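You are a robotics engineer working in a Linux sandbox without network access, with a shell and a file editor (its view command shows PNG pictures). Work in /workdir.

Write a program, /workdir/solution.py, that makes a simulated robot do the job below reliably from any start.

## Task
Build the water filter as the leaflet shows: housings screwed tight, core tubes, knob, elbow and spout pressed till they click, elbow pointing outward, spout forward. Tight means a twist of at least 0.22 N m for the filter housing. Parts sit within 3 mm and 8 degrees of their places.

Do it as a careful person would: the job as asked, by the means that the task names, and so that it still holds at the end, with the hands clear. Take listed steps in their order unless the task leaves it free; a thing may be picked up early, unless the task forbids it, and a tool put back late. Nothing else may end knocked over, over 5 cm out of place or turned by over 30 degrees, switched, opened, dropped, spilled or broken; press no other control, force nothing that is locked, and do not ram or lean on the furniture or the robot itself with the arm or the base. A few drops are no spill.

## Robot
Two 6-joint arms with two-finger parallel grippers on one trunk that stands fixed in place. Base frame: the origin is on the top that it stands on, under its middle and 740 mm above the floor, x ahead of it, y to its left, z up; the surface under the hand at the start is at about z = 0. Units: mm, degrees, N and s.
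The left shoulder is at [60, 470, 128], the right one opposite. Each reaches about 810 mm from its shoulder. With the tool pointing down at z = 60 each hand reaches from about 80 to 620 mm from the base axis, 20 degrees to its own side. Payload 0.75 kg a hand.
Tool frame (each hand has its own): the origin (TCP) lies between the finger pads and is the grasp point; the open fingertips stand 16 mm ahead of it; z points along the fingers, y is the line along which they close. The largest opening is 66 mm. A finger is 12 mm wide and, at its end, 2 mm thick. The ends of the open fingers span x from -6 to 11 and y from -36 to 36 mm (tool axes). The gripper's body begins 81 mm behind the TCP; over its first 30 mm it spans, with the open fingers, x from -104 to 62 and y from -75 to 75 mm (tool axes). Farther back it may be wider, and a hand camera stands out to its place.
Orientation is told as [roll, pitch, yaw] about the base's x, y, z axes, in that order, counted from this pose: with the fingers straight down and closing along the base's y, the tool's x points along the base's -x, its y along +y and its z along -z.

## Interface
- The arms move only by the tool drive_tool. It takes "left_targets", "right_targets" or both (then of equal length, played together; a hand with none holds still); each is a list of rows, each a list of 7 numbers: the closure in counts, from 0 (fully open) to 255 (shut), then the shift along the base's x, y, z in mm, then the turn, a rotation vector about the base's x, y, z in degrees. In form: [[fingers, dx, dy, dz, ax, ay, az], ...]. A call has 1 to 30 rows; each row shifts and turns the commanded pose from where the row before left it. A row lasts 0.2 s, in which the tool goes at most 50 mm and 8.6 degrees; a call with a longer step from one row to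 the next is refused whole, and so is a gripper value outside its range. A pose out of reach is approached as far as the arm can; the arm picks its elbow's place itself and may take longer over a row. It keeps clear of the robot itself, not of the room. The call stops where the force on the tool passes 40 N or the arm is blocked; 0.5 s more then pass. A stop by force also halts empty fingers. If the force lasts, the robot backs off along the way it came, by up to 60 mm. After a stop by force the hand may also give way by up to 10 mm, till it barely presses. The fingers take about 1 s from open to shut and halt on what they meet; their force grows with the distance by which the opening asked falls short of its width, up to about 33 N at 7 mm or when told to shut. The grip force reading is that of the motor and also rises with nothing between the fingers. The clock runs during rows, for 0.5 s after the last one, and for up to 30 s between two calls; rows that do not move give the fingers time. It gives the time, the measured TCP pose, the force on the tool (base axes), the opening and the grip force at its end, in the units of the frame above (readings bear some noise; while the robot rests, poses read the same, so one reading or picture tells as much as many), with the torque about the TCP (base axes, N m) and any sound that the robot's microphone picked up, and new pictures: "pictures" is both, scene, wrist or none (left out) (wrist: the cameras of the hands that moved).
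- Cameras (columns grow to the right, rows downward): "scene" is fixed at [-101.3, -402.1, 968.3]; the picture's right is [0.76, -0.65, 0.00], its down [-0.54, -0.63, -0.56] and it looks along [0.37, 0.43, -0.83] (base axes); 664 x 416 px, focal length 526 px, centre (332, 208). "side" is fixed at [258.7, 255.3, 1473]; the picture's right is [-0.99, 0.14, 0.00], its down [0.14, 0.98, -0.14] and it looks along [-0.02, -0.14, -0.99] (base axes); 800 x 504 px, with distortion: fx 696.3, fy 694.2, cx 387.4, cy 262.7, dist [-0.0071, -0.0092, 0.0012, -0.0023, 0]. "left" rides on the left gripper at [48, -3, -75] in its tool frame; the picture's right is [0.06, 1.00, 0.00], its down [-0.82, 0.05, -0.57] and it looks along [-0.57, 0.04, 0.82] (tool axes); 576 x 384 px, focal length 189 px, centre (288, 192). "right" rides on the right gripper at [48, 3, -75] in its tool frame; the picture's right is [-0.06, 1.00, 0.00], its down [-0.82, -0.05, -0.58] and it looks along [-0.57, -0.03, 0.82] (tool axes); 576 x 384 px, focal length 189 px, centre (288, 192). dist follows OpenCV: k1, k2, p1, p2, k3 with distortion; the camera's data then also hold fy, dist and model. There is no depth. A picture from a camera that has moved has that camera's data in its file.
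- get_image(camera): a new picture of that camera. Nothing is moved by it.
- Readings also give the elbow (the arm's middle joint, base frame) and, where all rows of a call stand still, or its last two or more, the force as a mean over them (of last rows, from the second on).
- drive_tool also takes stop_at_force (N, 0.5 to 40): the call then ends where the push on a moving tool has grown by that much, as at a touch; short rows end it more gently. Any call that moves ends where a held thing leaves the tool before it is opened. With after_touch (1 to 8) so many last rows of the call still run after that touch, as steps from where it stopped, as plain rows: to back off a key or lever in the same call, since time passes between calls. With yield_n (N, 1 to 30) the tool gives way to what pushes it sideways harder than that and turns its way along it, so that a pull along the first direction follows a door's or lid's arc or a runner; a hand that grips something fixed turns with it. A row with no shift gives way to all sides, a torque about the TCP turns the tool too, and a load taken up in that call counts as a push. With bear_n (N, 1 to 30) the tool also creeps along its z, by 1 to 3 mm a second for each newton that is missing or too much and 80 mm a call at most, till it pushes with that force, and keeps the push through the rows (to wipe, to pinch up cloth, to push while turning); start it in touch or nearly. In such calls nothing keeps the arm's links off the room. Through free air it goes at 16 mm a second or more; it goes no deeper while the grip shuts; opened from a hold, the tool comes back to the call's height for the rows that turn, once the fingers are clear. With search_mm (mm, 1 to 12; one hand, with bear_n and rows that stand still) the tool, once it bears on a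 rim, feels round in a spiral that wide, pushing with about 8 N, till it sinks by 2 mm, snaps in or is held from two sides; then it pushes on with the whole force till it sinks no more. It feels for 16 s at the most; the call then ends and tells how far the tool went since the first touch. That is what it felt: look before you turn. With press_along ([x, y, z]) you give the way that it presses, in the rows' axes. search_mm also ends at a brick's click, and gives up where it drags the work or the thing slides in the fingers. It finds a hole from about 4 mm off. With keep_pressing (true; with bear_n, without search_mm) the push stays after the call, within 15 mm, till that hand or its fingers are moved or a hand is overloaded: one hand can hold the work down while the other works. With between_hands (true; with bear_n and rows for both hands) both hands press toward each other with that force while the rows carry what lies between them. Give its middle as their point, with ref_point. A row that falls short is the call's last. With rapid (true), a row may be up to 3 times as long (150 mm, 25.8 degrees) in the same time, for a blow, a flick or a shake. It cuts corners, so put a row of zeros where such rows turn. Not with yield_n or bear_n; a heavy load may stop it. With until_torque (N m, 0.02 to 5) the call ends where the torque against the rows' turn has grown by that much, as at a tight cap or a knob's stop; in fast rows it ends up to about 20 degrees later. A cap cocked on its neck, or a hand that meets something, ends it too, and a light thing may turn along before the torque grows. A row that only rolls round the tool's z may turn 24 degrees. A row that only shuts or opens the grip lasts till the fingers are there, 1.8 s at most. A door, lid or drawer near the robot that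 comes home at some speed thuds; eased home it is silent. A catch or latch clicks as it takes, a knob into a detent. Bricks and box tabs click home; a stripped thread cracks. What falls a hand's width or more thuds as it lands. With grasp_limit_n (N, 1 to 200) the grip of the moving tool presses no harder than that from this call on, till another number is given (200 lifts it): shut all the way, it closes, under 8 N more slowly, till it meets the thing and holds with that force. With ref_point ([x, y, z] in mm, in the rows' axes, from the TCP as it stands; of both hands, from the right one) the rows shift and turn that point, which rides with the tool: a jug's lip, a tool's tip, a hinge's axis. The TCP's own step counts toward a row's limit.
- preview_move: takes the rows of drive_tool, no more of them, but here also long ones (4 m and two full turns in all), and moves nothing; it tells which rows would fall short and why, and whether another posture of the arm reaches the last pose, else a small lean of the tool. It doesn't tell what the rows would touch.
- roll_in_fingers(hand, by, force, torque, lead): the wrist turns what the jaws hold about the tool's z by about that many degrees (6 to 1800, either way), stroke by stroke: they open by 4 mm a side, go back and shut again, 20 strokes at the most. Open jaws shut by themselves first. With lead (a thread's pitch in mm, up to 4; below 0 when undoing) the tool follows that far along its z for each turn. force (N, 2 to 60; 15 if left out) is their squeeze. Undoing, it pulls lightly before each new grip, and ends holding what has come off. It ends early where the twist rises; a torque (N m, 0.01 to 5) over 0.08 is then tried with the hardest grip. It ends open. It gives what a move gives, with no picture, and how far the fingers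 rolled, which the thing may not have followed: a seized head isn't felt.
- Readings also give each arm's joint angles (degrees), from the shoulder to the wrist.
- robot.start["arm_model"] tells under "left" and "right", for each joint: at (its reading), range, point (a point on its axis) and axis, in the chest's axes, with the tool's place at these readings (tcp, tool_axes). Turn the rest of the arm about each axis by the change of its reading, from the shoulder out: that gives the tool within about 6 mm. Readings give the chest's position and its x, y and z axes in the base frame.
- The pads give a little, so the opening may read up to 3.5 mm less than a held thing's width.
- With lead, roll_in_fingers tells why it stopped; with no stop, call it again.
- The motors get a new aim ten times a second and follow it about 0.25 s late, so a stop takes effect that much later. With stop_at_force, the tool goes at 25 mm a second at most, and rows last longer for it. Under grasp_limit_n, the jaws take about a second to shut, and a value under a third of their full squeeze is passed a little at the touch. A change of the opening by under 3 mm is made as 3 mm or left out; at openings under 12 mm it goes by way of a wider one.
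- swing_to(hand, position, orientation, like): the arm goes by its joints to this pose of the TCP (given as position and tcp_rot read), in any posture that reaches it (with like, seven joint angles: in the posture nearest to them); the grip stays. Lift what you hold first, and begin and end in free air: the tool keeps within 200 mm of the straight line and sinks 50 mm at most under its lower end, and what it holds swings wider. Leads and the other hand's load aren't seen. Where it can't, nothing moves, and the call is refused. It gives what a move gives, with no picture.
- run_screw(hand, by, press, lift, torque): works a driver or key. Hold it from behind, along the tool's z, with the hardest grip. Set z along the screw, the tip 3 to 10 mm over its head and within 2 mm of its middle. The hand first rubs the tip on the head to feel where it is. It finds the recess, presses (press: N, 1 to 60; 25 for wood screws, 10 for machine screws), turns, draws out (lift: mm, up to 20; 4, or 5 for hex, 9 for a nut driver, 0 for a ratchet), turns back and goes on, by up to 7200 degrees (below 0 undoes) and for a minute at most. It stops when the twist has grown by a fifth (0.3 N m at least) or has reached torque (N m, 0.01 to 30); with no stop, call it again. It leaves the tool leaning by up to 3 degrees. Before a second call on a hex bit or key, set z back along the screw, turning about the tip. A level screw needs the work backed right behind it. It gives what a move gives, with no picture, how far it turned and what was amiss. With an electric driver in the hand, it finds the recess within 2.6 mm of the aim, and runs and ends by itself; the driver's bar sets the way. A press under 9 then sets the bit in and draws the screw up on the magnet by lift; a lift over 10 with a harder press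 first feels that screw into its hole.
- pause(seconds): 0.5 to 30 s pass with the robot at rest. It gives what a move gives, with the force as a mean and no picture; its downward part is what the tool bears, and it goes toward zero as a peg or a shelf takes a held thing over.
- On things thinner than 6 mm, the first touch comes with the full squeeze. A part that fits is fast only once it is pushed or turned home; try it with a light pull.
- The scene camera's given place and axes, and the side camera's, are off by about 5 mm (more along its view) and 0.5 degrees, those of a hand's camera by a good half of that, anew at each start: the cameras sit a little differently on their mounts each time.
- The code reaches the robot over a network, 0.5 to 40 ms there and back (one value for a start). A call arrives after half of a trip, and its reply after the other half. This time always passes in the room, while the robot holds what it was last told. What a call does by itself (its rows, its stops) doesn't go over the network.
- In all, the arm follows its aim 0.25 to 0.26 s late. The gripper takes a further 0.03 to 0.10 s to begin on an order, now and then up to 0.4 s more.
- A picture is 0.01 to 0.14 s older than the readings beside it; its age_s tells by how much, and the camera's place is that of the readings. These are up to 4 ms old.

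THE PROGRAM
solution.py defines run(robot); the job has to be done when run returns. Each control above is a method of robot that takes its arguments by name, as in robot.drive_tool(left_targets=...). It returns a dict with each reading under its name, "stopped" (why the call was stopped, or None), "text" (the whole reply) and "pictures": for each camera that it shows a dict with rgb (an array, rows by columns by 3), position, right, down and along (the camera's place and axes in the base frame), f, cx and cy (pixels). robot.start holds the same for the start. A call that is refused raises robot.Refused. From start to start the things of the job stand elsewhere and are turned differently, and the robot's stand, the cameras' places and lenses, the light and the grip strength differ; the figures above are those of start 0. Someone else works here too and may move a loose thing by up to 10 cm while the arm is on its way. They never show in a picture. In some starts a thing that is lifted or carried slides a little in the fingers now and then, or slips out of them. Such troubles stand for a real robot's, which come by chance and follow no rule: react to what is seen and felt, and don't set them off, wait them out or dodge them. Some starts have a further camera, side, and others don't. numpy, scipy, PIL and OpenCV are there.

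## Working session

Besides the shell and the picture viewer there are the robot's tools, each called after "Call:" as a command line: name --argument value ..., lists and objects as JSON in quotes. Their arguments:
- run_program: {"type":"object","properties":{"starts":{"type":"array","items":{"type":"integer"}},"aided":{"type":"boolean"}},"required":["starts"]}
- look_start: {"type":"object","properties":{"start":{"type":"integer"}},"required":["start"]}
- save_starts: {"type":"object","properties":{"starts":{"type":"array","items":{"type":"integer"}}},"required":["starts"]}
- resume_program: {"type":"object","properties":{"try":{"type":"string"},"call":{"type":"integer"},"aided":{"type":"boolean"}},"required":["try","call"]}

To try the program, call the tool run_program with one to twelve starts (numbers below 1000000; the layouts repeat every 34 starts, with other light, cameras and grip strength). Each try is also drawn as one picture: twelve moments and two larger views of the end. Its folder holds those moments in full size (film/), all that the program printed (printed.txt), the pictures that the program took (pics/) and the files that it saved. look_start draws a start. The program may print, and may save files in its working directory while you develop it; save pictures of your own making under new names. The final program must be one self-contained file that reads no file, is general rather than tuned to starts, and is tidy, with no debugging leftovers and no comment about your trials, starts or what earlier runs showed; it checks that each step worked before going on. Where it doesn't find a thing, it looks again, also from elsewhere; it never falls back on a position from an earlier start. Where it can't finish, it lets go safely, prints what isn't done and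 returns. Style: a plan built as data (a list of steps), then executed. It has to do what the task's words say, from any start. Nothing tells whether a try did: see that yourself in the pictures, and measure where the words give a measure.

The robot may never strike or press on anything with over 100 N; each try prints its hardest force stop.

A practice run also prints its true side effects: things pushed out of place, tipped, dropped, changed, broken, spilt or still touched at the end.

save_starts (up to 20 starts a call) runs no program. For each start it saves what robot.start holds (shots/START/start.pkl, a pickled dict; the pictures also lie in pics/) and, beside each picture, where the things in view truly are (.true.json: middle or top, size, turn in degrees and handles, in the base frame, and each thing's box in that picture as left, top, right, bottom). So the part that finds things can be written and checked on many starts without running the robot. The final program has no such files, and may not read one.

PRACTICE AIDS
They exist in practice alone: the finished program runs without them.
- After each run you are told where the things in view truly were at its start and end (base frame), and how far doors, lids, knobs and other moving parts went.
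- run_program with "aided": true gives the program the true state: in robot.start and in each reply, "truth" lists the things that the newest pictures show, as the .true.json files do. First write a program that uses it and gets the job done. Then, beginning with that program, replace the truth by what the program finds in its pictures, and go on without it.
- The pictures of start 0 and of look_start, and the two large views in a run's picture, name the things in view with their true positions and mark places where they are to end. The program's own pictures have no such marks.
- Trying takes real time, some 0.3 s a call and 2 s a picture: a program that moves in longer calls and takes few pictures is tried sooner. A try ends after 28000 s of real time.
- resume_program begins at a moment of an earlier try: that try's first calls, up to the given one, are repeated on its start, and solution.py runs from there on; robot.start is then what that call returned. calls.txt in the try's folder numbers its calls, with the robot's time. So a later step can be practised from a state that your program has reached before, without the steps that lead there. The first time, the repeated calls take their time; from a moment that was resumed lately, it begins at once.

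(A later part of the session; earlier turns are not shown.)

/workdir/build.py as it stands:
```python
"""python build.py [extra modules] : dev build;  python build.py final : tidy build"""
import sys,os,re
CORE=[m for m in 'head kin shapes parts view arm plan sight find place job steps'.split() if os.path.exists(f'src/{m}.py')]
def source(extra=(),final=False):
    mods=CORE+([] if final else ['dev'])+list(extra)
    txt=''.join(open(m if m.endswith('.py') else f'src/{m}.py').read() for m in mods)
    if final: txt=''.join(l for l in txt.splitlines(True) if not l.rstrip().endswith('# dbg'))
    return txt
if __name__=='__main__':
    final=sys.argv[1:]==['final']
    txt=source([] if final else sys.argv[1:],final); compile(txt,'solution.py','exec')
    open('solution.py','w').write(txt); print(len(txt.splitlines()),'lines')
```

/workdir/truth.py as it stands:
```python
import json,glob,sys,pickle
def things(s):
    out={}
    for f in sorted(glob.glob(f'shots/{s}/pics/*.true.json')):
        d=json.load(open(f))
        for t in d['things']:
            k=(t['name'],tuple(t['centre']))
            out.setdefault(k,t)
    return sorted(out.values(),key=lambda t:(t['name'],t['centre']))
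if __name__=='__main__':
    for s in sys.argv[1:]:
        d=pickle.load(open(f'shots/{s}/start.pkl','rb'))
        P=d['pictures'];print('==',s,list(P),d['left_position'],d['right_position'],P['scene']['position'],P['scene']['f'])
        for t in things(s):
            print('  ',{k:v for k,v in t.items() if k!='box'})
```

```bash
cd /workdir && sed -n 300,561p src/job.py; cat src/steps.py src/dev.py
```

```text
        for wide in (False, True):
            if wide:
                shifts = np.arange(-20, 21, 2.0)
                guess = guess.moved(sweep([view], guess, others, spread(guess.T, shifts, shifts, np.arange(-8, 8.1, 1.0))))
            T, agreed, count = fit([view], guess, others, (4, 4, 2, 0.5, 0.5, 1.5), widths=(7, 4, 2.5, 1.5, 1.5))
            trace("base", int(agreed), count, difference(T, self.base.T))  # dbg
            if count < 30:
                return self.base.T
            if agreed > 0.55 * count:
                self.move(self.base, at(*T[:2, 3]) @ spun(heading(T[:3, 0])))
                return T
        self.find_again(arm, self.base)
        raise Failure("the base was not where it had been")

    def look_and_align(self, arm, step):
        """From the hand's last picture: the tool pose that has the held part upright over its place, at height 0."""
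        view = self.view(arm.hand, arm.reply)
        self.see_held(arm, view)
        seen, held = self.see_base(view), arm.T @ arm.carried
        facing = heading(held[:3, 0]) if arm.part.kind.round else heading(seen[:3, 0]) + step.pointing
        return at(*apply(seen, (*step.place, step.rim)) - step.rim * EZ) @ spun(facing) @ inv(arm.carried)

    def fitting_turn(self, arm, step):
        return self.best_turn(arm, self.base.T @ step.pose(step.free + 3), step.top - step.free + 10)

    def enter(self, arm, step, level):
        """Lower the held part onto or into its place, feeling for it if need be."""
        tip, floor = arm.carried[:3, 3], max(step.rim - 6, step.free - 0.8)
        for height in sorted({step.top, step.rim}, reverse=True):
            arm.follow(arm.line(at(0, 0, height + 3.5) @ level, 10), free=height == step.top)
            arm.settle(at(0, 0, height + 3) @ level, tip, across=0.7 if height == step.rim else 1.2, tries=4)
        arm.heard = ""
        height = floor + arm.sink(at(0, 0, floor) @ level, tip)
        for reach in (2.5, 4.5) if np.isfinite(step.inside) else (2.0,):
            if height > min(step.inside, max(step.free + 1, step.rim - 3)):
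                arm.rub(tip, reach)
                trace("rubbed", reach, difference(arm.T, level, tip))  # dbg
                height = floor + arm.sink(at(0, 0, floor) @ level, tip)
        trace("enter", step.kind, difference(arm.T, level, tip))  # dbg
        if height > step.inside and step.fasten != "screw":
            raise Failure(f"the {step.kind} did not go into its place")
        if step.free < floor - 1:
            arm.follow(arm.line(at(0, 0, step.free) @ level, 8), free=False)
            arm.sink(at(0, 0, step.free - 0.8) @ level, tip)

    def press(self, arm, step, level, point, least, most):
        """Press a part down, harder whenever it does not move, until it clicks or should be home."""
        force, height = least, difference(arm.T, level, point)[2]
        while force <= most and "snap" not in arm.heard and height > step.seat - (3.5 if step.fasten == "click" else 0):
            arm.push(at(0, 0, max(height - 1, step.seat - 1)) @ level, -force * EZ, point)
            before, height = height, difference(arm.T, level, point)[2]
            trace("pressed", force, difference(arm.T, level, point), arm.reply[arm.hand + "_contact_force"], arm.heard)  # dbg
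            force += 4 * (before - height < 1.2)
        if "snap" in arm.heard:
            self.fast.add(step.what)

    def press_held(self, arm, step, level):
        """Press the held part home, as long as it stays upright over its place."""
        for least, most in ((6, 14), (18, 26)):
            self.press(arm, step, level, arm.carried[:3, 3], least, most)
            if step.what in self.fast:
                return
            arm.play([], picture=True, still=1)
            level = self.look_and_align(arm, step)
            off = difference(arm.T, level, arm.carried[:3, 3])
            trace("unclicked", off)  # dbg
            if np.hypot(*off[:2]) > 2.5 or np.hypot(*off[3:5]) > 7:
                raise Failure(f"the {step.kind} does not go on straight")
        if off[2] > min(step.free, step.rim - 2) + 1:
            raise Failure(f"the {step.kind} does not go on")

    def install(self, arm, step):
        """Put the held part in its place and let go of it. Returns a view of it there."""
        turning = self.fitting_turn(arm, step)
        if turning is None:
            raise Failure(f"the {step.kind} sits badly in the fingers")
        arm.shunned.append(self.base.T @ step.pose(step.free) @ turning @ inv(arm.carried))
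        self.go(arm, self.base.T @ step.pose(step.top + 12) @ turning @ inv(arm.carried), picture=True)
        level = self.look_and_align(arm, step)
        self.check_reach(arm, at(0, 0, step.free + 1.5) @ level)
        self.enter(arm, step, level)
        if step.fasten == "click":
            self.press_held(arm, step, level)
        self.count_in(step, arm.part)
        self.let_go(arm)
        return self.view(arm.hand, arm.reply)

    def count_in(self, step, part):
        self.fitted[step.what], part.seat = part, step.pose(step.seat)
        part.T = self.base.T @ part.seat

    def see_fitted(self, step, view):
        """How far a part is from its seat (a nudge in the base's axes), or None if the view does not show it there."""
        part = self.fitted[step.what]
        keep("fitted", self, view.arm, part=self.parts.index(part), step=step.what)  # dbg
        base, others = self.see_base(view), self.things([part])
        hue = 0.55 if step.kind == "ring" else 0.25
        tried = [examine([view], part.moved(base @ step.pose(height)), others, (1.5, 1.5, 3, 2, 2, 5), (5, 3, 2, 1.5), hue)
                 for height in np.arange(step.seat, min(step.rim + 1, step.seat + 30), 5)]
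        score, T = max(tried, key=lambda option: option[0])
        trace("FITTED", step.what, score, difference(inv(base) @ T, part.seat), np.array([s for s, _ in tried]))  # dbg
        if score > 0.4:
            return difference(inv(base) @ T, part.seat)
        sunk = step.seat + 2 * part.reach < step.rim
        return np.zeros(6) if sunk and hue_miss([view], part.moved(base @ part.seat), others) < 0.45 else None

    def inspect(self, step, view=None):
        """The same, with further looks where a first view is lacking or does not tell."""
        off = self.see_fitted(step, view) if view else None
        point = apply(self.base.T, (*step.place, 0))[:2]
        for look in CHECK_LOOKS:
            if off is None:
                for view in self.look_at(self.nearest_arm(point), point, *look):
                    off = self.see_fitted(step, view)
        return off

    def tamp(self, step, height):
        """Press a part that stands in its place at some height home with the fingertips. Returns a view of it."""
        part = self.fitted[step.what]
        thumb, thumbs = part.kind.thumb, Grasps(part.kind, [part.kind.thumb])
        tools, start = thumbs.tools.reshape(-1, 4, 4), self.base.T @ step.pose(height)
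        costs = np.array([thumbs.cost.ravel() + pose_costs(arm, start @ tools, thumb.width, 20, self.standing([part])) for arm in self.arms])
        if not np.isfinite(costs.min()):
            raise Failure(f"no hand can press the {step.kind}")
        arm, tool = self.arms[costs.min(1).argmin()], at(0, 0, -THUMB_GAP) @ tools[costs.min(0).argmin()]
        arm.shunned.append(start @ tool)
        part.T = start
        arm.open_to(thumb.width)
        self.go(arm, at(0, 0, 20) @ start @ tool, picture=True)
        seen = self.see_base(self.view(arm.hand, arm.reply))
        level = at(*apply(seen, (*step.place, height)) - height * EZ) @ spun(heading(start[:3, 0])) @ tool
        arm.follow(arm.line(at(0, 0, height + 5) @ level, 10))
        arm.settle(at(0, 0, height + 4) @ level, FINGERTIPS, across=0.8, tries=3)
        arm.heard = ""
        arm.sink(at(0, 0, step.seat - 1) @ level, FINGERTIPS)
        self.press(arm, step, level, FINGERTIPS, 6, 30 if step.fasten == "click" else 10)
        trace("tamped", step.what, difference(arm.T, level, FINGERTIPS))  # dbg
        arm.relax()
        arm.follow(arm.line(at(0, 0, max(height, step.rim) + 30) @ level, 10), picture=True, free=False)
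        return self.view(arm.hand, arm.reply)

    def screw(self, step):
        """Turn a housing down its thread, stroke by stroke, until it is tight. Returns a view of it."""
        part, options = self.fitted[step.what], []
        tools = self.base.T @ step.pose(SCREW_GRIP) @ TURNS @ pose(TOOL_DOWN)
        for arm in self.arms:
            costs, rolls = pose_costs(arm, tools, FULL_OPENING, 30, self.standing([part])), arm.kin.inverse(tools)[:, 5]
            options.append((np.minimum(costs, 50)[np.abs(rolls) < STROKE / 2].mean(), np.abs(rolls + STROKE / 2).argmin(), arm))
        _, first, arm = min(options, key=lambda option: option[0])
        trace("screw", arm.hand, [round(o[0], 2) for o in options], arm.kin.inverse(tools[first]))  # dbg
        arm.open_to(FULL_OPENING)
        self.go(arm, at(0, 0, 36) @ tools[first], picture=True)
        seen = self.see_base(self.view(arm.hand, arm.reply))
        goal, turned = pose(tools[first][:3, :3], apply(seen, (*step.place, SCREW_GRIP))), 0.0
        arm.follow(arm.line(goal, 10))
        while step.what not in self.fast:
            if turned > MOST_TURN:
                raise Failure("the housing does not get tight")
            arm.follow(between(arm, arm.q, arm.kin.inverse(goal)))
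            arm.settle(goal, across=0.9, tries=3)
            arm.fingers(0)
            if abs(arm.width - 2 * part.solids[-1].radius + 2) > 3:
                raise Failure("the fingers missed the housing")
            arm.push(arm.T, -5 * EZ, rows=2)
            if turned > LATE_TURN and arm.twist() < 0.15:
                arm.rub(np.array([0, 0, SCREW_GRIP - step.rim]), 4.0)
            turned = self.stroke(arm, step, turned)
            arm.relax()
            arm.fingers(FULL_OPENING)
        arm.follow(arm.line(at(0, 0, 45) @ arm.T, 12), picture=True)
        return self.view(arm.hand, arm.reply)

    def stroke(self, arm, step, before):
        """Turn the gripped housing on: freely at first, then in ever smaller steps. Returns its whole turn so far."""
        start, turned = arm.q[5], before
        if turned < RUN_DOWN - 20:
            arm.roll(min(STROKE, RUN_DOWN - turned), 8, until_torque=0.3)
        while True:
            turned, twist = before + arm.q[5] - start, arm.twist()
            trace("roll", turned, twist, arm.width, arm.reply[arm.hand + "_contact_force"])  # dbg
            if twist > (TIGHT if turned > NEARLY_DOWN else MOST_TWIST):
                self.fast.add(step.what)
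            if step.what in self.fast or turned > before + STROKE - 6:
                return turned
            if arm.roll(10 if twist < 0.18 else 3.5, 3):
                raise Interrupted(arm.reply["stopped"])

    def secure(self, step, view):
        """See that a part is in its place, and screw or press it home where that is still to do."""
        for attempt in range(5):
            off = self.inspect(step, view)
            if step.what in self.fast or off is not None and step.fasten == "lay" and off[2] < 2.8:
                return
            if off is None and (attempt > 1 or step.kind != "ring"):
                self.trace_missing(step)
            height = step.free if off is None else step.seat + max(off[2], 0)
            view = self.screw(step) if step.fasten == "screw" else self.tamp(step, height)
        raise Failure(f"the {step.kind} does not go home")

    def trace_missing(self, step):
        """Look for a part that does not show in its place, and fail if it turns up elsewhere."""
        part = self.fitted.pop(step.what)
        self.parts.remove(part)
        found = self.search_near(part.kind, part.T[:3, 3]) or self.search_table(part.kind)
        if found and np.linalg.norm((apply(found.T, found.centre) - apply(part.T, part.centre))[:2]) > 6:
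            raise Failure(f"the {step.kind} is not in its place")
        self.parts = [other for other in self.parts if other is not found] + [part]
        self.count_in(step, part)
        if step.fasten == "lay":
            self.fast.add(step.what)
            print(f"The {step.what} does not show clearly in its place, but it is nowhere else.")

    def raise_clear(self, arm, step):
        """After a trouble, note what a hand has lost and raise it clear."""
        lowest = apply(arm.T, arm.carried[:3, 3] if arm.part else FINGERTIPS)
        away = np.linalg.norm(lowest[:2] - apply(self.base.T, (*step.place, 0))[:2])
        if arm.part and not self.holds(arm):
            part, arm.part = arm.part, None
            if away < 8:
                self.count_in(step, part)
            else:
                self.lose(part, lowest)
        arm.relax()
        if not arm.part and arm.closure == 255:
            arm.fingers(arm.width + 10)
        rise = max(step.top + 12 - lowest[2], 10 if arm.part else 30) if away < 40 else 30
        if arm.T[2, 3] < 280:
            arm.follow(arm.line(at(0, 0, rise) @ arm.T, 10), free=False)

    def perform(self, step):
        """Do one step, with fresh tries after a trouble."""
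        for attempt in range(TRIES):
            try:
                for arm in self.busy():
                    arm.resync()
                view, holder = None, next((arm for arm in self.arms if arm.part), None)
                if holder and (attempt % 3 == 0 or self.fitting_turn(holder, step) is None):
                    self.put_aside(holder)
                    holder = None
                if step.what not in self.fitted:
                    view = self.install(holder or self.fetch(step), step)
                self.secure(step, view)
                for arm in self.arms:
                    arm.shunned = []
                return
            except (Failure, Interrupted, self.robot.Refused) as trouble:
                reason = str(trouble)
                trace("TROUBLE", step.what, trouble); print("TROUBLE", _T["n"], step.what, str(trouble)[:70])  # dbg
                for arm in self.busy():
                    with suppress(Interrupted, self.robot.Refused):
                        self.raise_clear(arm, step)
        raise Failure(reason)

    def leave(self):
        """Put down what is held and draw the hands back."""
        for arm in self.busy():
            for _ in range(3):
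                with suppress(Failure, Interrupted, self.robot.Refused):
                    if arm.part and self.holds(arm):
                        self.put_aside(arm)
                    arm.part = None
                    self.park([arm])


# ---------------------------------------------------------------- the plan

CARTRIDGES = {"sediment": "white cartridge", "carbon": "black cartridge", "mineral": "green cartridge"}

PLAN = [
    *[Step(f"{name} seal ring", "ring", boss, BOSS_TOP, 43.2, BASE_TOP) for name, boss in BOSSES.items()],
    *[Step(f"{name} core tube", "tube", boss, BOSS_TOP, 31, BASE_TOP, "click") for name, boss in BOSSES.items()],
    *[Step(f"{name} cartridge", CARTRIDGES[name], boss, TUBE_TOP, BOSS_TOP, BOSS_TOP) for name, boss in BOSSES.items()],
    *[Step(f"{name} top disc", "disc", boss, TUBE_TOP, 115, 115) for name, boss in BOSSES.items()],
    *[Step(f"{name} housing", "housing", boss, BOSS_TOP, 41.2, 33.5, "screw", over=TUBE_TOP) for name, boss in BOSSES.items()],
    Step("inlet strainer", "strainer", INLET, PORT_TOP, 51.5, BASE_TOP),
    Step("check valve", "valve", OUTLET, PORT_TOP, 51.5, BASE_TOP),
    Step("knob", "knob", PIN, PIN_TOP, 36.5, BASE_TOP, "click"),
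    Step("elbow", "elbow", INLET, PORT_TOP, 52.5, 50.5, "click", pointing=180.0),
    Step("spout", "spout", OUTLET, PORT_TOP, 52.5, 50.5, "click", pointing=-90.0),
]


def run(robot):
    job, to_do = Job(robot), list(PLAN)
    try:
        views = job.survey()
        job.find_furniture(views)
        job.find_parts(views, [step.kind for step in PLAN])
        while to_do:
            if job.skipping(to_do): continue  # dbg
            job.perform(to_do[0])
            to_do.pop(0)
    except (Failure, Interrupted, robot.Refused) as trouble:
        print(f"Stopped: {trouble}. Not done: {', '.join(step.what for step in to_do)}.")
    finally:
        job.leave()


import pickle, time, traceback
np.set_printoptions(precision=2, suppress=True, linewidth=220)
_T = {'lines': [], 'n': 0, 't0': time.time(), 'echo': False, 'cpu': time.process_time()}
def trace(*a):
    s = f"[{_T['n']}] " + ' '.join(f'{x:.2f}' if isinstance(x, (float, np.floating)) else str(x) for x in a)
    _T['lines'].append(s)
    if _T['echo']: print(s)
_T['snaps'] = []
def keep(tag, j, arm, **k):
    _T['snaps'].append(dict(tag=tag, n=_T['n'], hand=arm.hand, offset=[a.offset.copy() for a in j.arms], mount=[a.mount.copy() for a in j.arms], white=dict(j.white),
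          reply=[{k: v for k, v in a.reply.items() if k not in ('pictures', 'text')} for a in j.arms], base=j.base.T.copy(), rack=j.rack.T.copy(), leaflet=j.leaflet.T.copy(),
          parts=[(p.name, p.T.copy(), p.seat) for p in j.parts], held=None if arm.part is None else (j.parts.index(arm.part), arm.grip.__dict__, arm.pinch, arm.carried), **k))
def _skipping(job, to_do):
    step = to_do[0]
    trace("STEP", step.what)
    try: job.perform(step)
    except Failure as trouble:
        print("NOT DONE", step.what, trouble); trace("NOT DONE", step.what, trouble); job.leave(); _T['bad'] = _T.get('bad', 0) + 1
        if _T['bad'] > 2: to_do[1:] = []
    to_do.pop(0); return True
Job.skipping = _skipping
class Rec:
    def __init__(s, robot):
        s.robot = robot; s.start = robot.start; s.Refused = robot.Refused; s.log = [('start', {}, s.strip(robot.start), time.time())]
    def strip(s, r):
        r = dict(r)
        if r.get('pictures'): r['pictures'] = {c: {k: v for k, v in p.items() if k != 'rgb'} for c, p in r['pictures'].items()}
        return r
    def __getattr__(s, n):
        f = getattr(s.robot, n)
        def g(**k):
            _T['n'] += 1
            try: r = f(**k)
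            except s.Refused as e:
                s.log.append((n, k, {'refused': str(e)}, time.time())); raise
            s.log.append((n, k, s.strip(r), time.time())); return r
        return g
    def save(s):
        pickle.dump(s.log, open('log.pkl', 'wb')); pickle.dump(_T['snaps'], open('snaps.pkl', 'wb')); open('trace.txt', 'w').write('\n'.join(_T['lines']) + '\n')
_plain_run = globals().get('run')
def main(robot): _plain_run(robot)
def run(robot):
    rec = Rec(robot)
    try: main(rec)
    except Exception: print(traceback.format_exc()[-900:]); trace(traceback.format_exc())
    finally:
        print('calls', _T['n'], 'real', int(time.time() - _T['t0']), 'cpu', int(time.process_time() - _T['cpu'])); rec.save()
```

```bash
cd /workdir && cat src/place.py src/parts.py
```

```text
# ---------------------------------------------------------------- the work place

BASE_LOOKS = [(0, 40, 210, 0), (50, 90, 180, 15), (90, 10, 210, -10), (0, -20, 230, -15),
              (-50, 100, 180, 20), (-90, 10, 210, -10), (0, 160, 180, 30)]
TABLE_LOOKS = [((300, 430), -80, 0, 240, -8), ((400, 290), -50, 20, 230, 0), ((130, 220), 0, 0, 230, -8), ((420, 130), 30, 20, 230, 0)]
SEARCH_ORDER = ("ring", "tube", "housing", "green cartridge", "black cartridge", "white cartridge",
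                "disc", "valve", "strainer", "knob", "elbow", "spout")
NEAR_LOOKS = [(0, 50, 190, 0), (70, 70, 170, 5), (-70, 70, 170, 5), (0, -40, 200, -15), (0, 140, 160, 15)]
OUTER_LOOK = ((300, 600), 60, 20, 230, 0)


class Failure(Exception):
    """A step did not work out."""


class Workplace:
    """What is known of the table and of the cameras that look at it."""

    def __init__(self, robot):
        self.robot = robot
        self.arms = [Arm(robot, hand) for hand in HANDS]
        self.fixtures = robot_fixtures(self.arms)
        self.base, self.rack = Body("base", base_solids()), Body("rack", rack_solids())
        self.leaflet = Body("leaflet", leaflet_solids())
        self.parts, self.surroundings = [], None
        self.white, self.chance = {}, np.random.default_rng(0)

    def things(self, without=()):
        """All that stands on the table."""
        known = [self.base, self.rack, self.leaflet, *self.parts]
        held = [arm.part for arm in self.arms]
        return [body for body in known if body.T is not None and body not in without and body not in held]

    def standing(self, without=()):
        """All that a hand has to keep clear of, but for the other arm."""
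        return self.things(without) + self.fixtures + [self.surroundings] * (self.surroundings is not None)

    def obstacles(self, arm):
        return self.standing() + [other.body() for other in self.arms if other is not arm]

    def parking(self, arm):
        return hand_pose((290, arm.kin.shoulder[1] + 30 * arm.side, 290))

    def busy(self):
        """The arms that are not parked."""
        return [arm for arm in self.arms if arm.part or np.linalg.norm(arm.T[:3, 3] - self.parking(arm)[:3, 3]) > 40]

    def park(self, arms):
        for arm in self.busy():
            if arm in arms:
                arm.follow(route(arm, self.parking(arm), self.obstacles(arm)))

    def nearest_arm(self, point):
        """The arm that gets most easily to a point."""
        return min(self.arms, key=lambda arm: abs(np.linalg.norm(point[:2] - arm.kin.shoulder[:2]) - 330))

    def go(self, arm, goal, picture=False):
        """Move an arm through free air, with the other one out of its way."""
        self.park([other for other in self.arms if other is not arm])
        arm.follow(route(arm, goal, self.obstacles(arm)), picture)

    def view(self, camera, reply):
        """A picture with its true camera pose. The robot is blanked out, unless a held part may be in front of it."""
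        arm = next((arm for arm in self.arms if arm.hand == camera), None)
        view = View(reply["pictures"][camera], arm and arm.T @ arm.mount, self.white.get(camera, (100, 100, 100)))
        if not (arm and arm.part):
            hide_bodies(view, self.fixtures + [other.body() for other in self.arms if other is not arm])
        if arm:
            hide_fingers(view, arm.T, arm.width)
            view.arm, view.readings = arm, arm.q - arm.offset
        return view

    def look_at(self, arm, point, bearing, back, height, tilt):
        """A hand camera's view of a point, from a bearing that is counted from the way the arm reaches there."""
        shoulder = arm.kin.shoulder[:2]
        facing = (turn(EZ, heading(point - shoulder) + bearing * arm.side) @ EX)[:2]
        place = np.clip(point - back * facing, (120, -600), (450, 600))
        for radius in sorted(range(200, 520, 20), key=lambda r: abs(r - np.linalg.norm(place - shoulder))):
            p = shoulder + radius * unit(place - shoulder)
            goal = hand_pose((*p, height), heading(place + 120 * facing - p), tilt)
            q = arm.kin.inverse(goal)
            if (arm.allows(q) and q[2] > 35 and self_clearance(arm, goal[None], q[None])[0] > 15
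                    and clearances(self.fixtures, goal[None], hand_spheres(FULL_OPENING), arm).min() > 20):
                self.go(arm, goal, picture=True)
                return [self.view(arm.hand, arm.reply)]
        return []

    def fixed_views(self):
        views = []
        for camera in ("scene", "side"):
            if camera in self.robot.start["pictures"]:
                view = self.view(camera, self.robot.get_image(camera=camera))
                view.balance(table_colour([view]))
                views.append(view)
        return views

    def survey(self):
        for arm in self.arms:
            arm.swing(self.parking(arm))
        fixed = self.fixed_views()
        likeness, self.base.T = candidates(Overhead(fixed, step=5), self.base.moved(np.eye(4)), range(0, 360, 5), 1)[0]
        trace("base", likeness, self.base.T[:3, 3], heading(self.base.T[:3, 0]))  # dbg
        views, of_base = list(fixed), []
        for arm in self.arms:
            own = []
            for point, *look in [OUTER_LOOK] * int(arm.side > 0) + TABLE_LOOKS:
                own += self.look_at(arm, np.array(point) * (1, arm.side), *look)
            for look in BASE_LOOKS:
                of_base += self.look_at(arm, self.base.T[:2, 3], *look)
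            own += [view for view in of_base if view.arm is arm]
            self.white[arm.hand] = table_colour(own)
            for view in own:
                view.balance(self.white[arm.hand])
            arm.mount = fit_mount(own, arm.mount, arm.width)
            views += own
        sightings = []
        for view in of_base:
            arm = view.arm
            view.T = arm.kin.forward(view.readings + arm.offset) @ arm.mount
            T, agreed, count = locate(view, self.base, [], 30 if sum(s[0] is arm for s in sightings) < 3 else 12)
            trace("sighting", arm.hand, int(agreed), count, difference(T, self.base.T))  # dbg
            if count > 100 and agreed > 0.62 * count:
                sightings.append((arm, view.readings, inv(view.T) @ T))
                self.base.T = calibrate(self.arms, self.base, sightings)
        for view in views[len(fixed):]:
            view.T = view.arm.kin.forward(view.readings + view.arm.offset) @ view.arm.mount
        for view in fixed:
            T = fit([view], self.base, [], (5, 5, 8, 0.5, 0.5, 0.5), widths=(7, 5, 3, 2, 1.5),
                    place=lambda x: view.T @ inv(nudged(view.T, x)) @ self.base.T)[0]
            view.T = self.base.T @ inv(T) @ view.T
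        return views

    def find_furniture(self, views):
        """Find the rack and the leaflet."""
        overhead = Overhead(views, step=5)
        overhead.explain([self.base])
        guesses = candidates(overhead, self.rack.moved(np.eye(4)), range(0, 180, 5), 2)
        tried = [examine(views, self.rack.moved(T @ spun(half)), [self.base], (8, 8, 0.5, 0.2, 0.2, 3), (7, 4, 2.5, 2))
                 for _, T in guesses for half in (0, 180)]
        score, self.rack.T = max(tried, key=lambda found: found[0])
        guess = self.leaflet.moved(at(545, 80))
        poses = spread(guess.T, range(-90, 91, 6), range(-300, 301, 8), range(-10, 11, 5))
        guess.T = sweep(views[:2] + nearest_views(views[2:], guess, 3), guess, [], poses)
        self.leaflet.T = examine(views, guess, [], (8, 8, 0.5, 0.2, 0.5, 3))[1]
        trace("rack", score, self.rack.T[:3, 3], heading(self.rack.T[:3, 0]), "leaflet", self.leaflet.T[:3, 3])  # dbg

    def move(self, body, T):
        """Note a new pose of the base or the rack, and of the parts that it bears."""
        for part in self.parts:
            borne = body.solids[0].gap(apply(inv(body.T), [(*apply(part.T, part.centre)[:2], 4)]))[0] < 0
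            if part.seat is not None and body is self.base:
                part.T = T @ part.seat
            elif borne and part in self.things():
                part.T = T @ inv(body.T) @ part.T
        body.T = T

    def find_again(self, arm, body):
        """Look for the base or the rack round the place where it stood."""
        views = [view for look in BASE_LOOKS[:3] for view in self.look_at(arm, body.T[:2, 3], *look[:2], 240, look[3])]
        shifts = np.arange(-112, 113, 4.0)
        guess = sweep(views[:2], body, [], spread(body.T, shifts, shifts, np.arange(-30, 31, 2.0)))
        score, T = examine(views, body.moved(guess), [], (5, 5, 0.5, 0.2, 0.2, 3), (7, 4, 2.5, 2))
        trace("again", body.name, score, difference(T, body.T))  # dbg
        if score > 0.35:
            self.move(body, at(*T[:2, 3]) @ spun(heading(T[:3, 0])))

    def level(self, point):
        """Height of the top that lies under a point."""
        for body, top in ((self.base, BASE_TOP), (self.rack, RACK_TOP)):
            if body.solids[0].gap(apply(inv(body.T), [(point[0], point[1], top - 3)]))[0] < 0:
                return top
        return 0.0

    def racked(self, kind):
        """Where the rack holds parts of a kind."""
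        if kind.name == "spout":
            return [self.rack.T @ at(*RACK_PEG, RACK_TOP) @ spun(yaw) for yaw in range(0, 360, 20)]
        return [self.rack.T @ at(*place) for place in {"ring": RACK_RINGS, "tube": RACK_TUBES}.get(kind.name, [])]

    def resting(self, overhead, kind, rest, count):
        """Where parts of a kind seem to rest in some way, each with its likeness."""
        turns = [0] if kind.round and abs(rest[2, 2]) > 0.9 else ALL_TURNS
        part = Part(kind, rest)
        return [(likeness, at(0, 0, self.level(apply(T, part.centre))) @ T)
                for likeness, T in candidates(overhead, part, turns, count) if likeness > 0.25]

    def weigh(self, views, kind, likeness, guess):
        """How well some views bear out a guessed part, and its refined pose."""
        if is_shiny(kind.solids[0]):
            score, T = examine(views, Part(kind, guess), self.things(), (6, 6, 4, 5, 5, 8))
            return score + 0.8 * np.clip(likeness - 0.55, -0.1, 0.15), T
        tried = [examine(views, Part(kind, guess), self.things())]
        if not kind.round and 0.18 < tried[0][0] < 0.6:
            tried += [examine(views, Part(kind, guess @ spun(yaw)), self.things()) for yaw in range(30, 360, 30)]
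        return max(tried, key=lambda option: option[0])

    def discover(self, overhead, kind, wanted, least=0.38):
        """Add up to so many parts of a kind, from those that the views show and that are not yet known."""
        tried, found = [], []
        for rest in [None] + kind.rests:
            guesses = [(0.55, T) for T in self.racked(kind)] if rest is None else self.resting(overhead, kind, rest, wanted + 8)
            for likeness, guess in guesses:
                if sum(score > 0.62 for score, _ in found) < wanted:
                    tried.append(self.weigh(overhead.views, kind, likeness, guess))
                    found = []
                    for score, T in sorted(tried, key=lambda option: -option[0]):
                        part = Part(kind, T)
                        rivals = [other for other in self.parts if other in self.things()] + [other for _, other in found]
                        if score > least and not any(overlap(part, rival) for rival in rivals):
                            found.append((score, part))
            if sum(score > (0.62 if rest is not None else 0.45) for score, _ in found) >= wanted:
                break
        trace("discover", kind.name, [(round(float(a), 2), *apply(p.T, p.centre).round().astype(int).tolist()) for a, p in found[:5]], np.sort([a for a, _ in tried])[::-1][:8])  # dbg
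        parts = [part for _, part in found[:wanted]]
        self.parts += parts
        overhead.explain(parts)
        return parts

    def find_parts(self, views, needed):
        overhead = Overhead(views)
        overhead.explain(self.things() + self.fixtures)
        self.surroundings = Surroundings(overhead)
        overhead.explain_surroundings()
        for name in SEARCH_ORDER:
            if name in needed:
                self.discover(overhead, KINDS[name], needed.count(name))

    def search_near(self, kind, point):
        """Look for a part within about a hand's length of a point."""
        views = []
        for look in NEAR_LOOKS:
            views += self.look_at(self.nearest_arm(point), point[:2], *look)
            if len(views) > 1:
                overhead = Overhead(views, (point[:2] - 200, point[:2] + 200))
                overhead.explain(self.things() + self.fixtures)
                for part in self.discover(overhead, kind, 1, 0.55 if len(views) < 4 else 0.42):
                    return part
        return None

    def search_table(self, kind):
        """Look for a part all over the table."""
        views = []
        for arm in self.arms:
            for point, *look in [OUTER_LOOK] * int(arm.side > 0) + TABLE_LOOKS:
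                views += self.look_at(arm, np.array(point) * (1, arm.side) + self.chance.uniform(-40, 40, 2), *look)
            views += self.look_at(arm, self.base.T[:2, 3], *BASE_LOOKS[0])
        self.park(self.arms)
        overhead = Overhead(self.fixed_views() + views)
        overhead.explain(self.things() + self.fixtures)
        overhead.explain_surroundings()
        guesses = self.discover(overhead, kind, 3, 0.2)
        self.parts = [part for part in self.parts if part not in guesses]
        return next(filter(None, (self.search_near(kind, apply(guess.T, guess.centre)) for guess in guesses)), None)


# ---------------------------------------------------------------- the filter's parts

WHITE, GREY, BLACK, CHROME = (1.44, 1.4, 1.36), (0.84, 0.84, 0.87), (0.3, 0.3, 0.32), (0.7, 0.7, 0.72)
BLUE, GREEN, RED, YELLOW = (0.32, 0.55, 1.05), (0.45, 0.9, 0.57), (1.15, 0.39, 0.36), (1.3, 1.02, 0.34)
ORANGE, WOOD, GLASS = (1.28, 0.58, 0.32), (1.05, 0.8, 0.55), (0.7, 0.81, 0.88)

BASE_TOP, BOSS_TOP, PORT_TOP, PIN_TOP, TUBE_TOP = 29.0, 44.9, 58.0, 39.5, 137.0
BOSSES = {"sediment": (-85.0, 18.3), "carbon": (0.0, 18.3), "mineral": (85.0, 18.3)}
INLET, OUTLET, PIN = (-142.8, 18.3), (142.8, 18.3), (-142.6, -37.7)
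RACK_TOP, RACK_PEG = 8.0, (45.0, 105.0)
RACK_RINGS = [(-42.4, y, 16.0) for y in (-95.0, 0.0, 95.0)]
RACK_TUBES = [(45.0, y, RACK_TOP) for y in (-110.0, -55.0, 0.0)]


def is_shiny(solid):
    return np.array_equal(solid.colour, CHROME)


def base_solids():
    solids = [Box((-163.6, -61.4, 3), (163.6, 61.4, BASE_TOP), WHITE)]
    for x, y in BOSSES.values():
        solids += [Tube(23.25, BASE_TOP, BOSS_TOP, WHITE, 19.45, at(x, y), inside=(0.5,) * 3, side=(1.8, 1.75, 1.7)),
                   Tube(11.1, BASE_TOP, BOSS_TOP, GREY, 5.3, at(x, y), side=(0.45,) * 3),
                   Tube(19.45, BASE_TOP, BASE_TOP + 0.2, BLACK, 0, at(x, y), edges=False)]
    for x, y in (INLET, OUTLET):
        solids += [Tube(13.3, BASE_TOP, PORT_TOP, GREY, 8.4, at(x, y)),
                   Tube(8.4, BASE_TOP, BASE_TOP + 0.2, BLACK, 0, at(x, y), edges=False)]
    for x, colour in ((0.0, BLACK), (85.0, GREEN)):
        solids.append(Box((x - 31.8, -49.6, BASE_TOP), (x + 31.8, -27.8, BASE_TOP + 0.1), colour))
    return solids + [Tube(3, BASE_TOP, PIN_TOP, GREY, 0, at(*PIN), edges=False)]


def rack_solids():
    solids = [Box((-80.3, -139.8, 0), (80.3, 139.8, RACK_TOP), WOOD),
              Tube(12.7, RACK_TOP, 17, WOOD, 0, at(*RACK_PEG))]
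    for x, y, z in RACK_RINGS:
        solids += [Box((x - 33, y + d - 3, RACK_TOP), (x + 33, y + d + 3, z), WOOD) for d in (-12, 12)]
    return solids + [Tube(11.8, RACK_TOP, 26, WOOD, 6.4, at(x, y)) for x, y, _ in RACK_TUBES]


def leaflet_solids():
    return [Box((0, -215, -4), (305, 215, 0), WHITE, pose(turn(EY, -58), (0, 0, 5))),
            Box((10, -215, 0), (170, 215, 4), WHITE, edges=False)]


def cartridge_solids(colour):
    return [Tube(18.3, 0, 70, colour, 5.8)] + [Tube(18.5, z, z + 3.5, GREY, 18.3) for z in (2.5, 64)]


def spout_solids():
    bends = [(0, 0, 18), (0, 0, 98), (4.5, 0, 109), (14, 0, 116), (36.5, 0, 117), (48.5, 0, 107), (50, 0, 96)]
    return [Tube(16.9, 0, 18, CHROME)] + [rod(a, b, 4.7, CHROME) for a, b in zip(bends, bends[1:])]


def lying(length, radius):
    return pose(turn(EY, 90), (-length / 2, 0, radius))


def upturned(length):
    return pose(turn(EX, 180), (0, 0, length))


def spout_lying(side):
    return pose(turn(EY, 97) @ turn(EZ, 90 * side), (-55, 0, 18.5))


@dataclass
class Grip:
    """A pinch across a part's axis. Tilts are those of the fingers from that axis; depth is how far the tips overlap."""
    height: float
    width: float
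    depth: float
    tilts: tuple
    cost: float = 0.0
    aside: float = 0.0
    lying: bool = False


@dataclass
class Kind:
    """A sort of part: its shape about its own z, how it may rest on a top, how it is held, and where fingertips press it."""
    name: str
    solids: list
    rests: list
    grips: list
    thumb: Grip = None
    round: bool = True
    stands: bool = True
    grasps: object = field(default=None, repr=False)


UPRIGHT, THUMB_GAP = np.eye(4), 4.0
STEEP, ACROSS = (0, 10, -10, 20, -20, 30, -30, 40, -40, 50, -50), (30, -30, 45, -45, 60, -60, 75, -75, 90, -90)


def across(height, width, depth, cost, tilts=ACROSS):
    return Grip(height, width, depth, tilts, cost, lying=True)


def thumb(height, opening, tilts=STEEP[:7]):
    return Grip(height + THUMB_GAP, opening, 0, tilts)


KINDS = {kind.name: kind for kind in [
    Kind("ring", [Tube(29, 0, 5, ORANGE, 23.8)], [UPRIGHT],
         [Grip(3.7, 6, 2, STEEP[:7], aside=aside) for aside in (26.4, -26.4)], thumb(5, 52, STEEP[:5])),
    Kind("tube", [Tube(4.9, 0, 108, GREY)], [lying(108, 5)],
         [Grip(66, 10, 16, (0, 10, 20, 30)), across(70, 10, 3, 3)], thumb(108, 0), stands=False),
    *[Kind(name + " cartridge", cartridge_solids(colour), [UPRIGHT, lying(70, 18.5)],
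           [Grip(55, 37, 14, STEEP), across(45, 37, 10, 3)], thumb(70, 24))
      for name, colour in (("white", WHITE), ("black", BLACK), ("green", GREEN))],
    Kind("disc", [Tube(21, 0, 3.6, BLUE, 5.4), Tube(11, 3.6, 16, BLUE, 5.4)], [UPRIGHT],
         [Grip(11, 22, 5, STEEP), Grip(12, 22, 4, STEEP, 0.5)], thumb(3.6, 30)),
    Kind("housing", [Tube(28.5, 0, 15, WHITE, 24), Tube(26, 15, 106.5, GLASS), Tube(28.2, 106.5, 114.5, WHITE)],
         [lying(114.5, 28.5), UPRIGHT],
         [Grip(110, 57, 14, (0, 10, -10, 20, 30)), Grip(110, 57, 14, (-20, -30), 1.5),
          across(72, 56, 12, 1), across(92, 56, 12, 1), across(52, 56, 12, 3, ACROSS[4:]), across(32, 56, 12, 5, ACROSS[4:])]),
    *[Kind(name, [Tube(7.85, 0, 16, colour, creases=False)], [UPRIGHT, lying(16, 8)],
           [Grip(12.5, 16, 4, STEEP), across(12.5, 16, 3, 3)], thumb(16, 0, STEEP[:3]))
      for name, colour in (("strainer", YELLOW), ("valve", RED))],
    Kind("knob", [Tube(13.1, 0, 15.4, BLACK)], [UPRIGHT],
         [Grip(9.5, 26, 6, STEEP), Grip(11, 26, 4.5, STEEP, 0.5)], thumb(15.4, 0)),
    Kind("elbow", [Tube(17.7, 0, 12.1, WHITE), Tube(11, 12.1, 25.2, WHITE), rod((0, 0, 19.6), (33.8, 0, 19.6), 3.8, WHITE)],
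         [UPRIGHT], [Grip(8, 35, 5, STEEP), Grip(9, 35, 3.5, STEEP, 0.5)], thumb(25.2, 0), round=False),
    Kind("spout", spout_solids(), [spout_lying(1), spout_lying(-1), UPRIGHT],
         [Grip(11, 34, 6, (30, 40, 50)), Grip(33, 9.5, 8, (30, 40, 50), 2.5), Grip(85, 9.5, 16, STEEP[:9], 6),
          *[across(height, 9.5, 8, 2, (45, 60, 75, 90)) for height in (40, 55, 70)],
          *[across(height, 9.5, 8, 5, (-75, -90)) for height in (45, 65)]], thumb(18, 22, (30, 40, 50)), round=False),
]}


class Part(Body):
    def __init__(self, kind, T=None):
        super().__init__(kind.name, kind.solids, T)
        self.kind, self.seat = kind, None
```

```bash
cd /workdir && python build.py && cat t30.py && cat lab.py | head -80
```

```text
2288 lines
"""routes offline through a whole planned job"""
exec(open('lab.py').read())
def setq(arm,T):
    R=arm.kin.forward(arm.kin.inverse(T)-arm.offset);arm.reply=dict(arm.reply);arm.reply[arm.hand+'_position']=R[:3,3];arm.reply[arm.hand+'_tcp_rot']=Rotation.from_matrix(R[:3,:3]@TOOL_DOWN).as_euler('xyz',degrees=True)
for s in map(int,sys.argv[1:]):
    j=jobfor(s);j.permitted=lambda a,t:shoulder_room(a,t)>-12;out=[];t0=time.time();rows=[]
    for a in j.arms: setq(a,j.parking(a))
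    def go(arm,T):
        for o in j.arms:
            if o is not arm and o in j.busy(): rows.append(len(route(o,j.parking(o),j.obstacles(o))));setq(o,j.parking(o))
        n=len(_T['lines']);p=route(arm,T,j.obstacles(arm));rows.append(len(p));setq(arm,T)
        if _T['lines'][n:]: out.append('<'+_T['lines'][-1][10:]+f' r{len(p)}>')
    for st in PLAN:
        try:
            out.append(st.kind[:3]+':')
            for n in range(4):
                if not j.loose(st.kind): raise Failure()
                tr=j.choose(st);g,t=tr.part.kind.grasps.classes[tr.grasp[0]];out.append(f"{tr.arm.hand[0]}{tr.cost:.0f}/{t}")
                arm,p=tr.arm,tr.part;tool=p.kind.grasps.tools[tr.grasp];arm.open_to(approach_opening(g));arm.reply[arm.hand+'_width']=g.width
                go(arm,backed_off(p.T@tool,p,26));setq(arm,at(0,0,35)@p.T@tool);arm.part,arm.grip,arm.carried=p,g,inv(tool);arm.closure=255
                if tr.stopover is None:
                    turning=j.fitting_turn(arm,st);go(arm,j.base.T@st.pose(st.top+12)@turning@tool);p.T=j.base.T@st.pose(st.free)@turning
                else:
                    turning=j.best_turn(arm,at(0,0,3)@tr.stopover,45);p.T=tr.stopover@turning;go(arm,at(0,0,20)@p.T@tool);out.append('>' if tr.stopover[2,2]>.9 else '~')
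                arm.part=None;arm.open_to(release_opening(g));setq(arm,backed_off(p.T@tool,p,22))
                if tr.stopover is None: break
            tr.part.seat=st.pose(st.seat);tr.part.T=j.base.T@tr.part.seat;out.append(' ')
        except Failure:
            out.append('X ')
            for p in j.loose(st.kind)[:1]: p.seat=st.pose(st.seat);p.T=j.base.T@p.seat
    print(s,round(time.time()-t0),'rows',sum(rows),max(rows),''.join(out),flush=True)
"""offline: exec(open('lab.py').read())"""
import build,sys,os,json,glob
exec(compile(build.source(),'built','exec'))
open('built','w').write(build.source())
exec(open('src/dv.py').read())
from truth import things
def shot(s): return pickle.load(open(f'shots/{s}/start.pkl','rb'))
def rundir(r):
    if isinstance(r,int): r=f'{r:03d}'
    g=sorted(glob.glob(f'runs/{r}*')); return g[0]
class Done(BaseException): pass
class Replay:
    class Refused(Exception): pass
    def __init__(s,d,upto=10**9):
        s.d=d;s.L=pickle.load(open(d+'/log.pkl','rb'));s.i=0;s.upto=upto;s.files={}
        F={}
        for f in sorted(glob.glob(d+'/pics/*.png'),key=lambda f:int(os.path.basename(f).split('_')[0])): F.setdefault(os.path.basename(f)[:-4].split('_')[1],[]).append(f)
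        for i,(n,k,r,t) in enumerate(s.L):
            for c in (r.get('pictures') or {}): s.files[i,c]=F[c].pop(0)
        s.start=s.get(0)
    def get(s,i):
        r=dict(s.L[i][2])
        if r.get('pictures'): r['pictures']={c:{**p,'rgb':cv2.imread(s.files[i,c])[:,:,::-1]} for c,p in r['pictures'].items()}
        return r
    def __getattr__(s,n):
        def g(**k):
            s.i+=1;_T['n']=s.i
            if s.i>=len(s.L) or s.i>s.upto: raise Done()
            if s.L[s.i][0]!=n: print('DIVERGED',s.i,n,s.L[s.i][0]); raise Done()
            if 'refused' in s.L[s.i][2]: raise s.Refused(s.L[s.i][2]['refused'])
            return s.get(s.i)
        return g
def rgb8(im,gain=150): return np.clip(np.nan_to_num(im[:,:,::-1])*gain,0,255).astype('uint8')
def zoom(v,p,r_mm,bodies=(),others=(),size=260,gain=140):
    p=np.array(p,float);uv=v.project(p);r=v.f/max(apply(inv(v.T),p)[2],20)*r_mm;k=size/2/r
    im=np.clip(cv2.warpAffine(v.image[:,:,::-1]*(0.6+.4*v.usable[...,None]).astype('f4'),np.array([[k,0,size/2-uv[0]*k],[0,k,size/2-uv[1]*k]]),(size,size),flags=cv2.INTER_CUBIC)*gain,0,255).astype('uint8')
    for b in bodies:
        e=Edges(v,b,[o for o in list(bodies)+list(others) if o is not b])
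        if not len(e): continue
        e.match(b.T,1.5);ok=(e.weight>.2)&(abs(e.misses(b.T))<1.2)
        for q,o in zip((v.project(apply(b.T,e.points))-uv)*k+size/2,ok): cv2.circle(im,(int(q[0]*8),int(q[1]*8)),7,(0,255,0) if o else (0,0,255),-1,cv2.LINE_AA,3)
    return im
def jobfor(s):
    j=Job(Replay(rundir(SURV[s])));j.surroundings=Surroundings.__new__(Surroundings);P,j.base.T,j.rack.T,j.leaflet.T,j.surroundings.__dict__=pickle.load(open(f'v/found{s}.pkl','rb'));j.parts=[Part(KINDS[n],T) for n,T in P];return j
def surveyed(run):
    f=f'v/sv_{run}.pkl'
    j=Job(Replay(rundir(run)));V=j.survey()
    return j,V
SURV={0:'010_start0',6:'010_start6',10:'010_start10',13:'010_start13',18:'010_start18',23:'010_start23',27:'010_start27',30:'010_start30',2:'012_start2',9:'012_start9'}
def snaps(run): return pickle.load(open(rundir(run)+'/snaps.pkl','rb'))
_R={}
def restore(run,s):
    """job, arm, view at a snapshot"""
    if run not in _R: R=Replay(rundir(run));_R[run]=(R,Job(R))
    R,j=_R[run];j.white=s['white'];j.base.T,j.rack.T,j.leaflet.T=s['base'].copy(),s['rack'],s['leaflet']
    j.parts=[Part(KINDS[n],T.copy()) for n,T,_ in s['parts']]
    for p,(_,_,seat) in zip(j.parts,s['parts']): p.seat=seat
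    for a,o,m,r in zip(j.arms,s['offset'],s['mount'],s['reply']): a.offset,a.mount,a.reply,a.part=o,m,r,None
    arm=next(a for a in j.arms if a.hand==s['hand'])
    if s['held']: k,g,arm.pinch,arm.carried=s['held'];arm.part=j.parts[k];arm.grip=Grip(**{f:g[f] for f in g if f in Grip.__dataclass_fields__})
    n=max(i for i,c in R.files if c==arm.hand and i<=s['n']);arm.reply=R.get(n)
    return j,arm,j.view(arm.hand,arm.reply)
```

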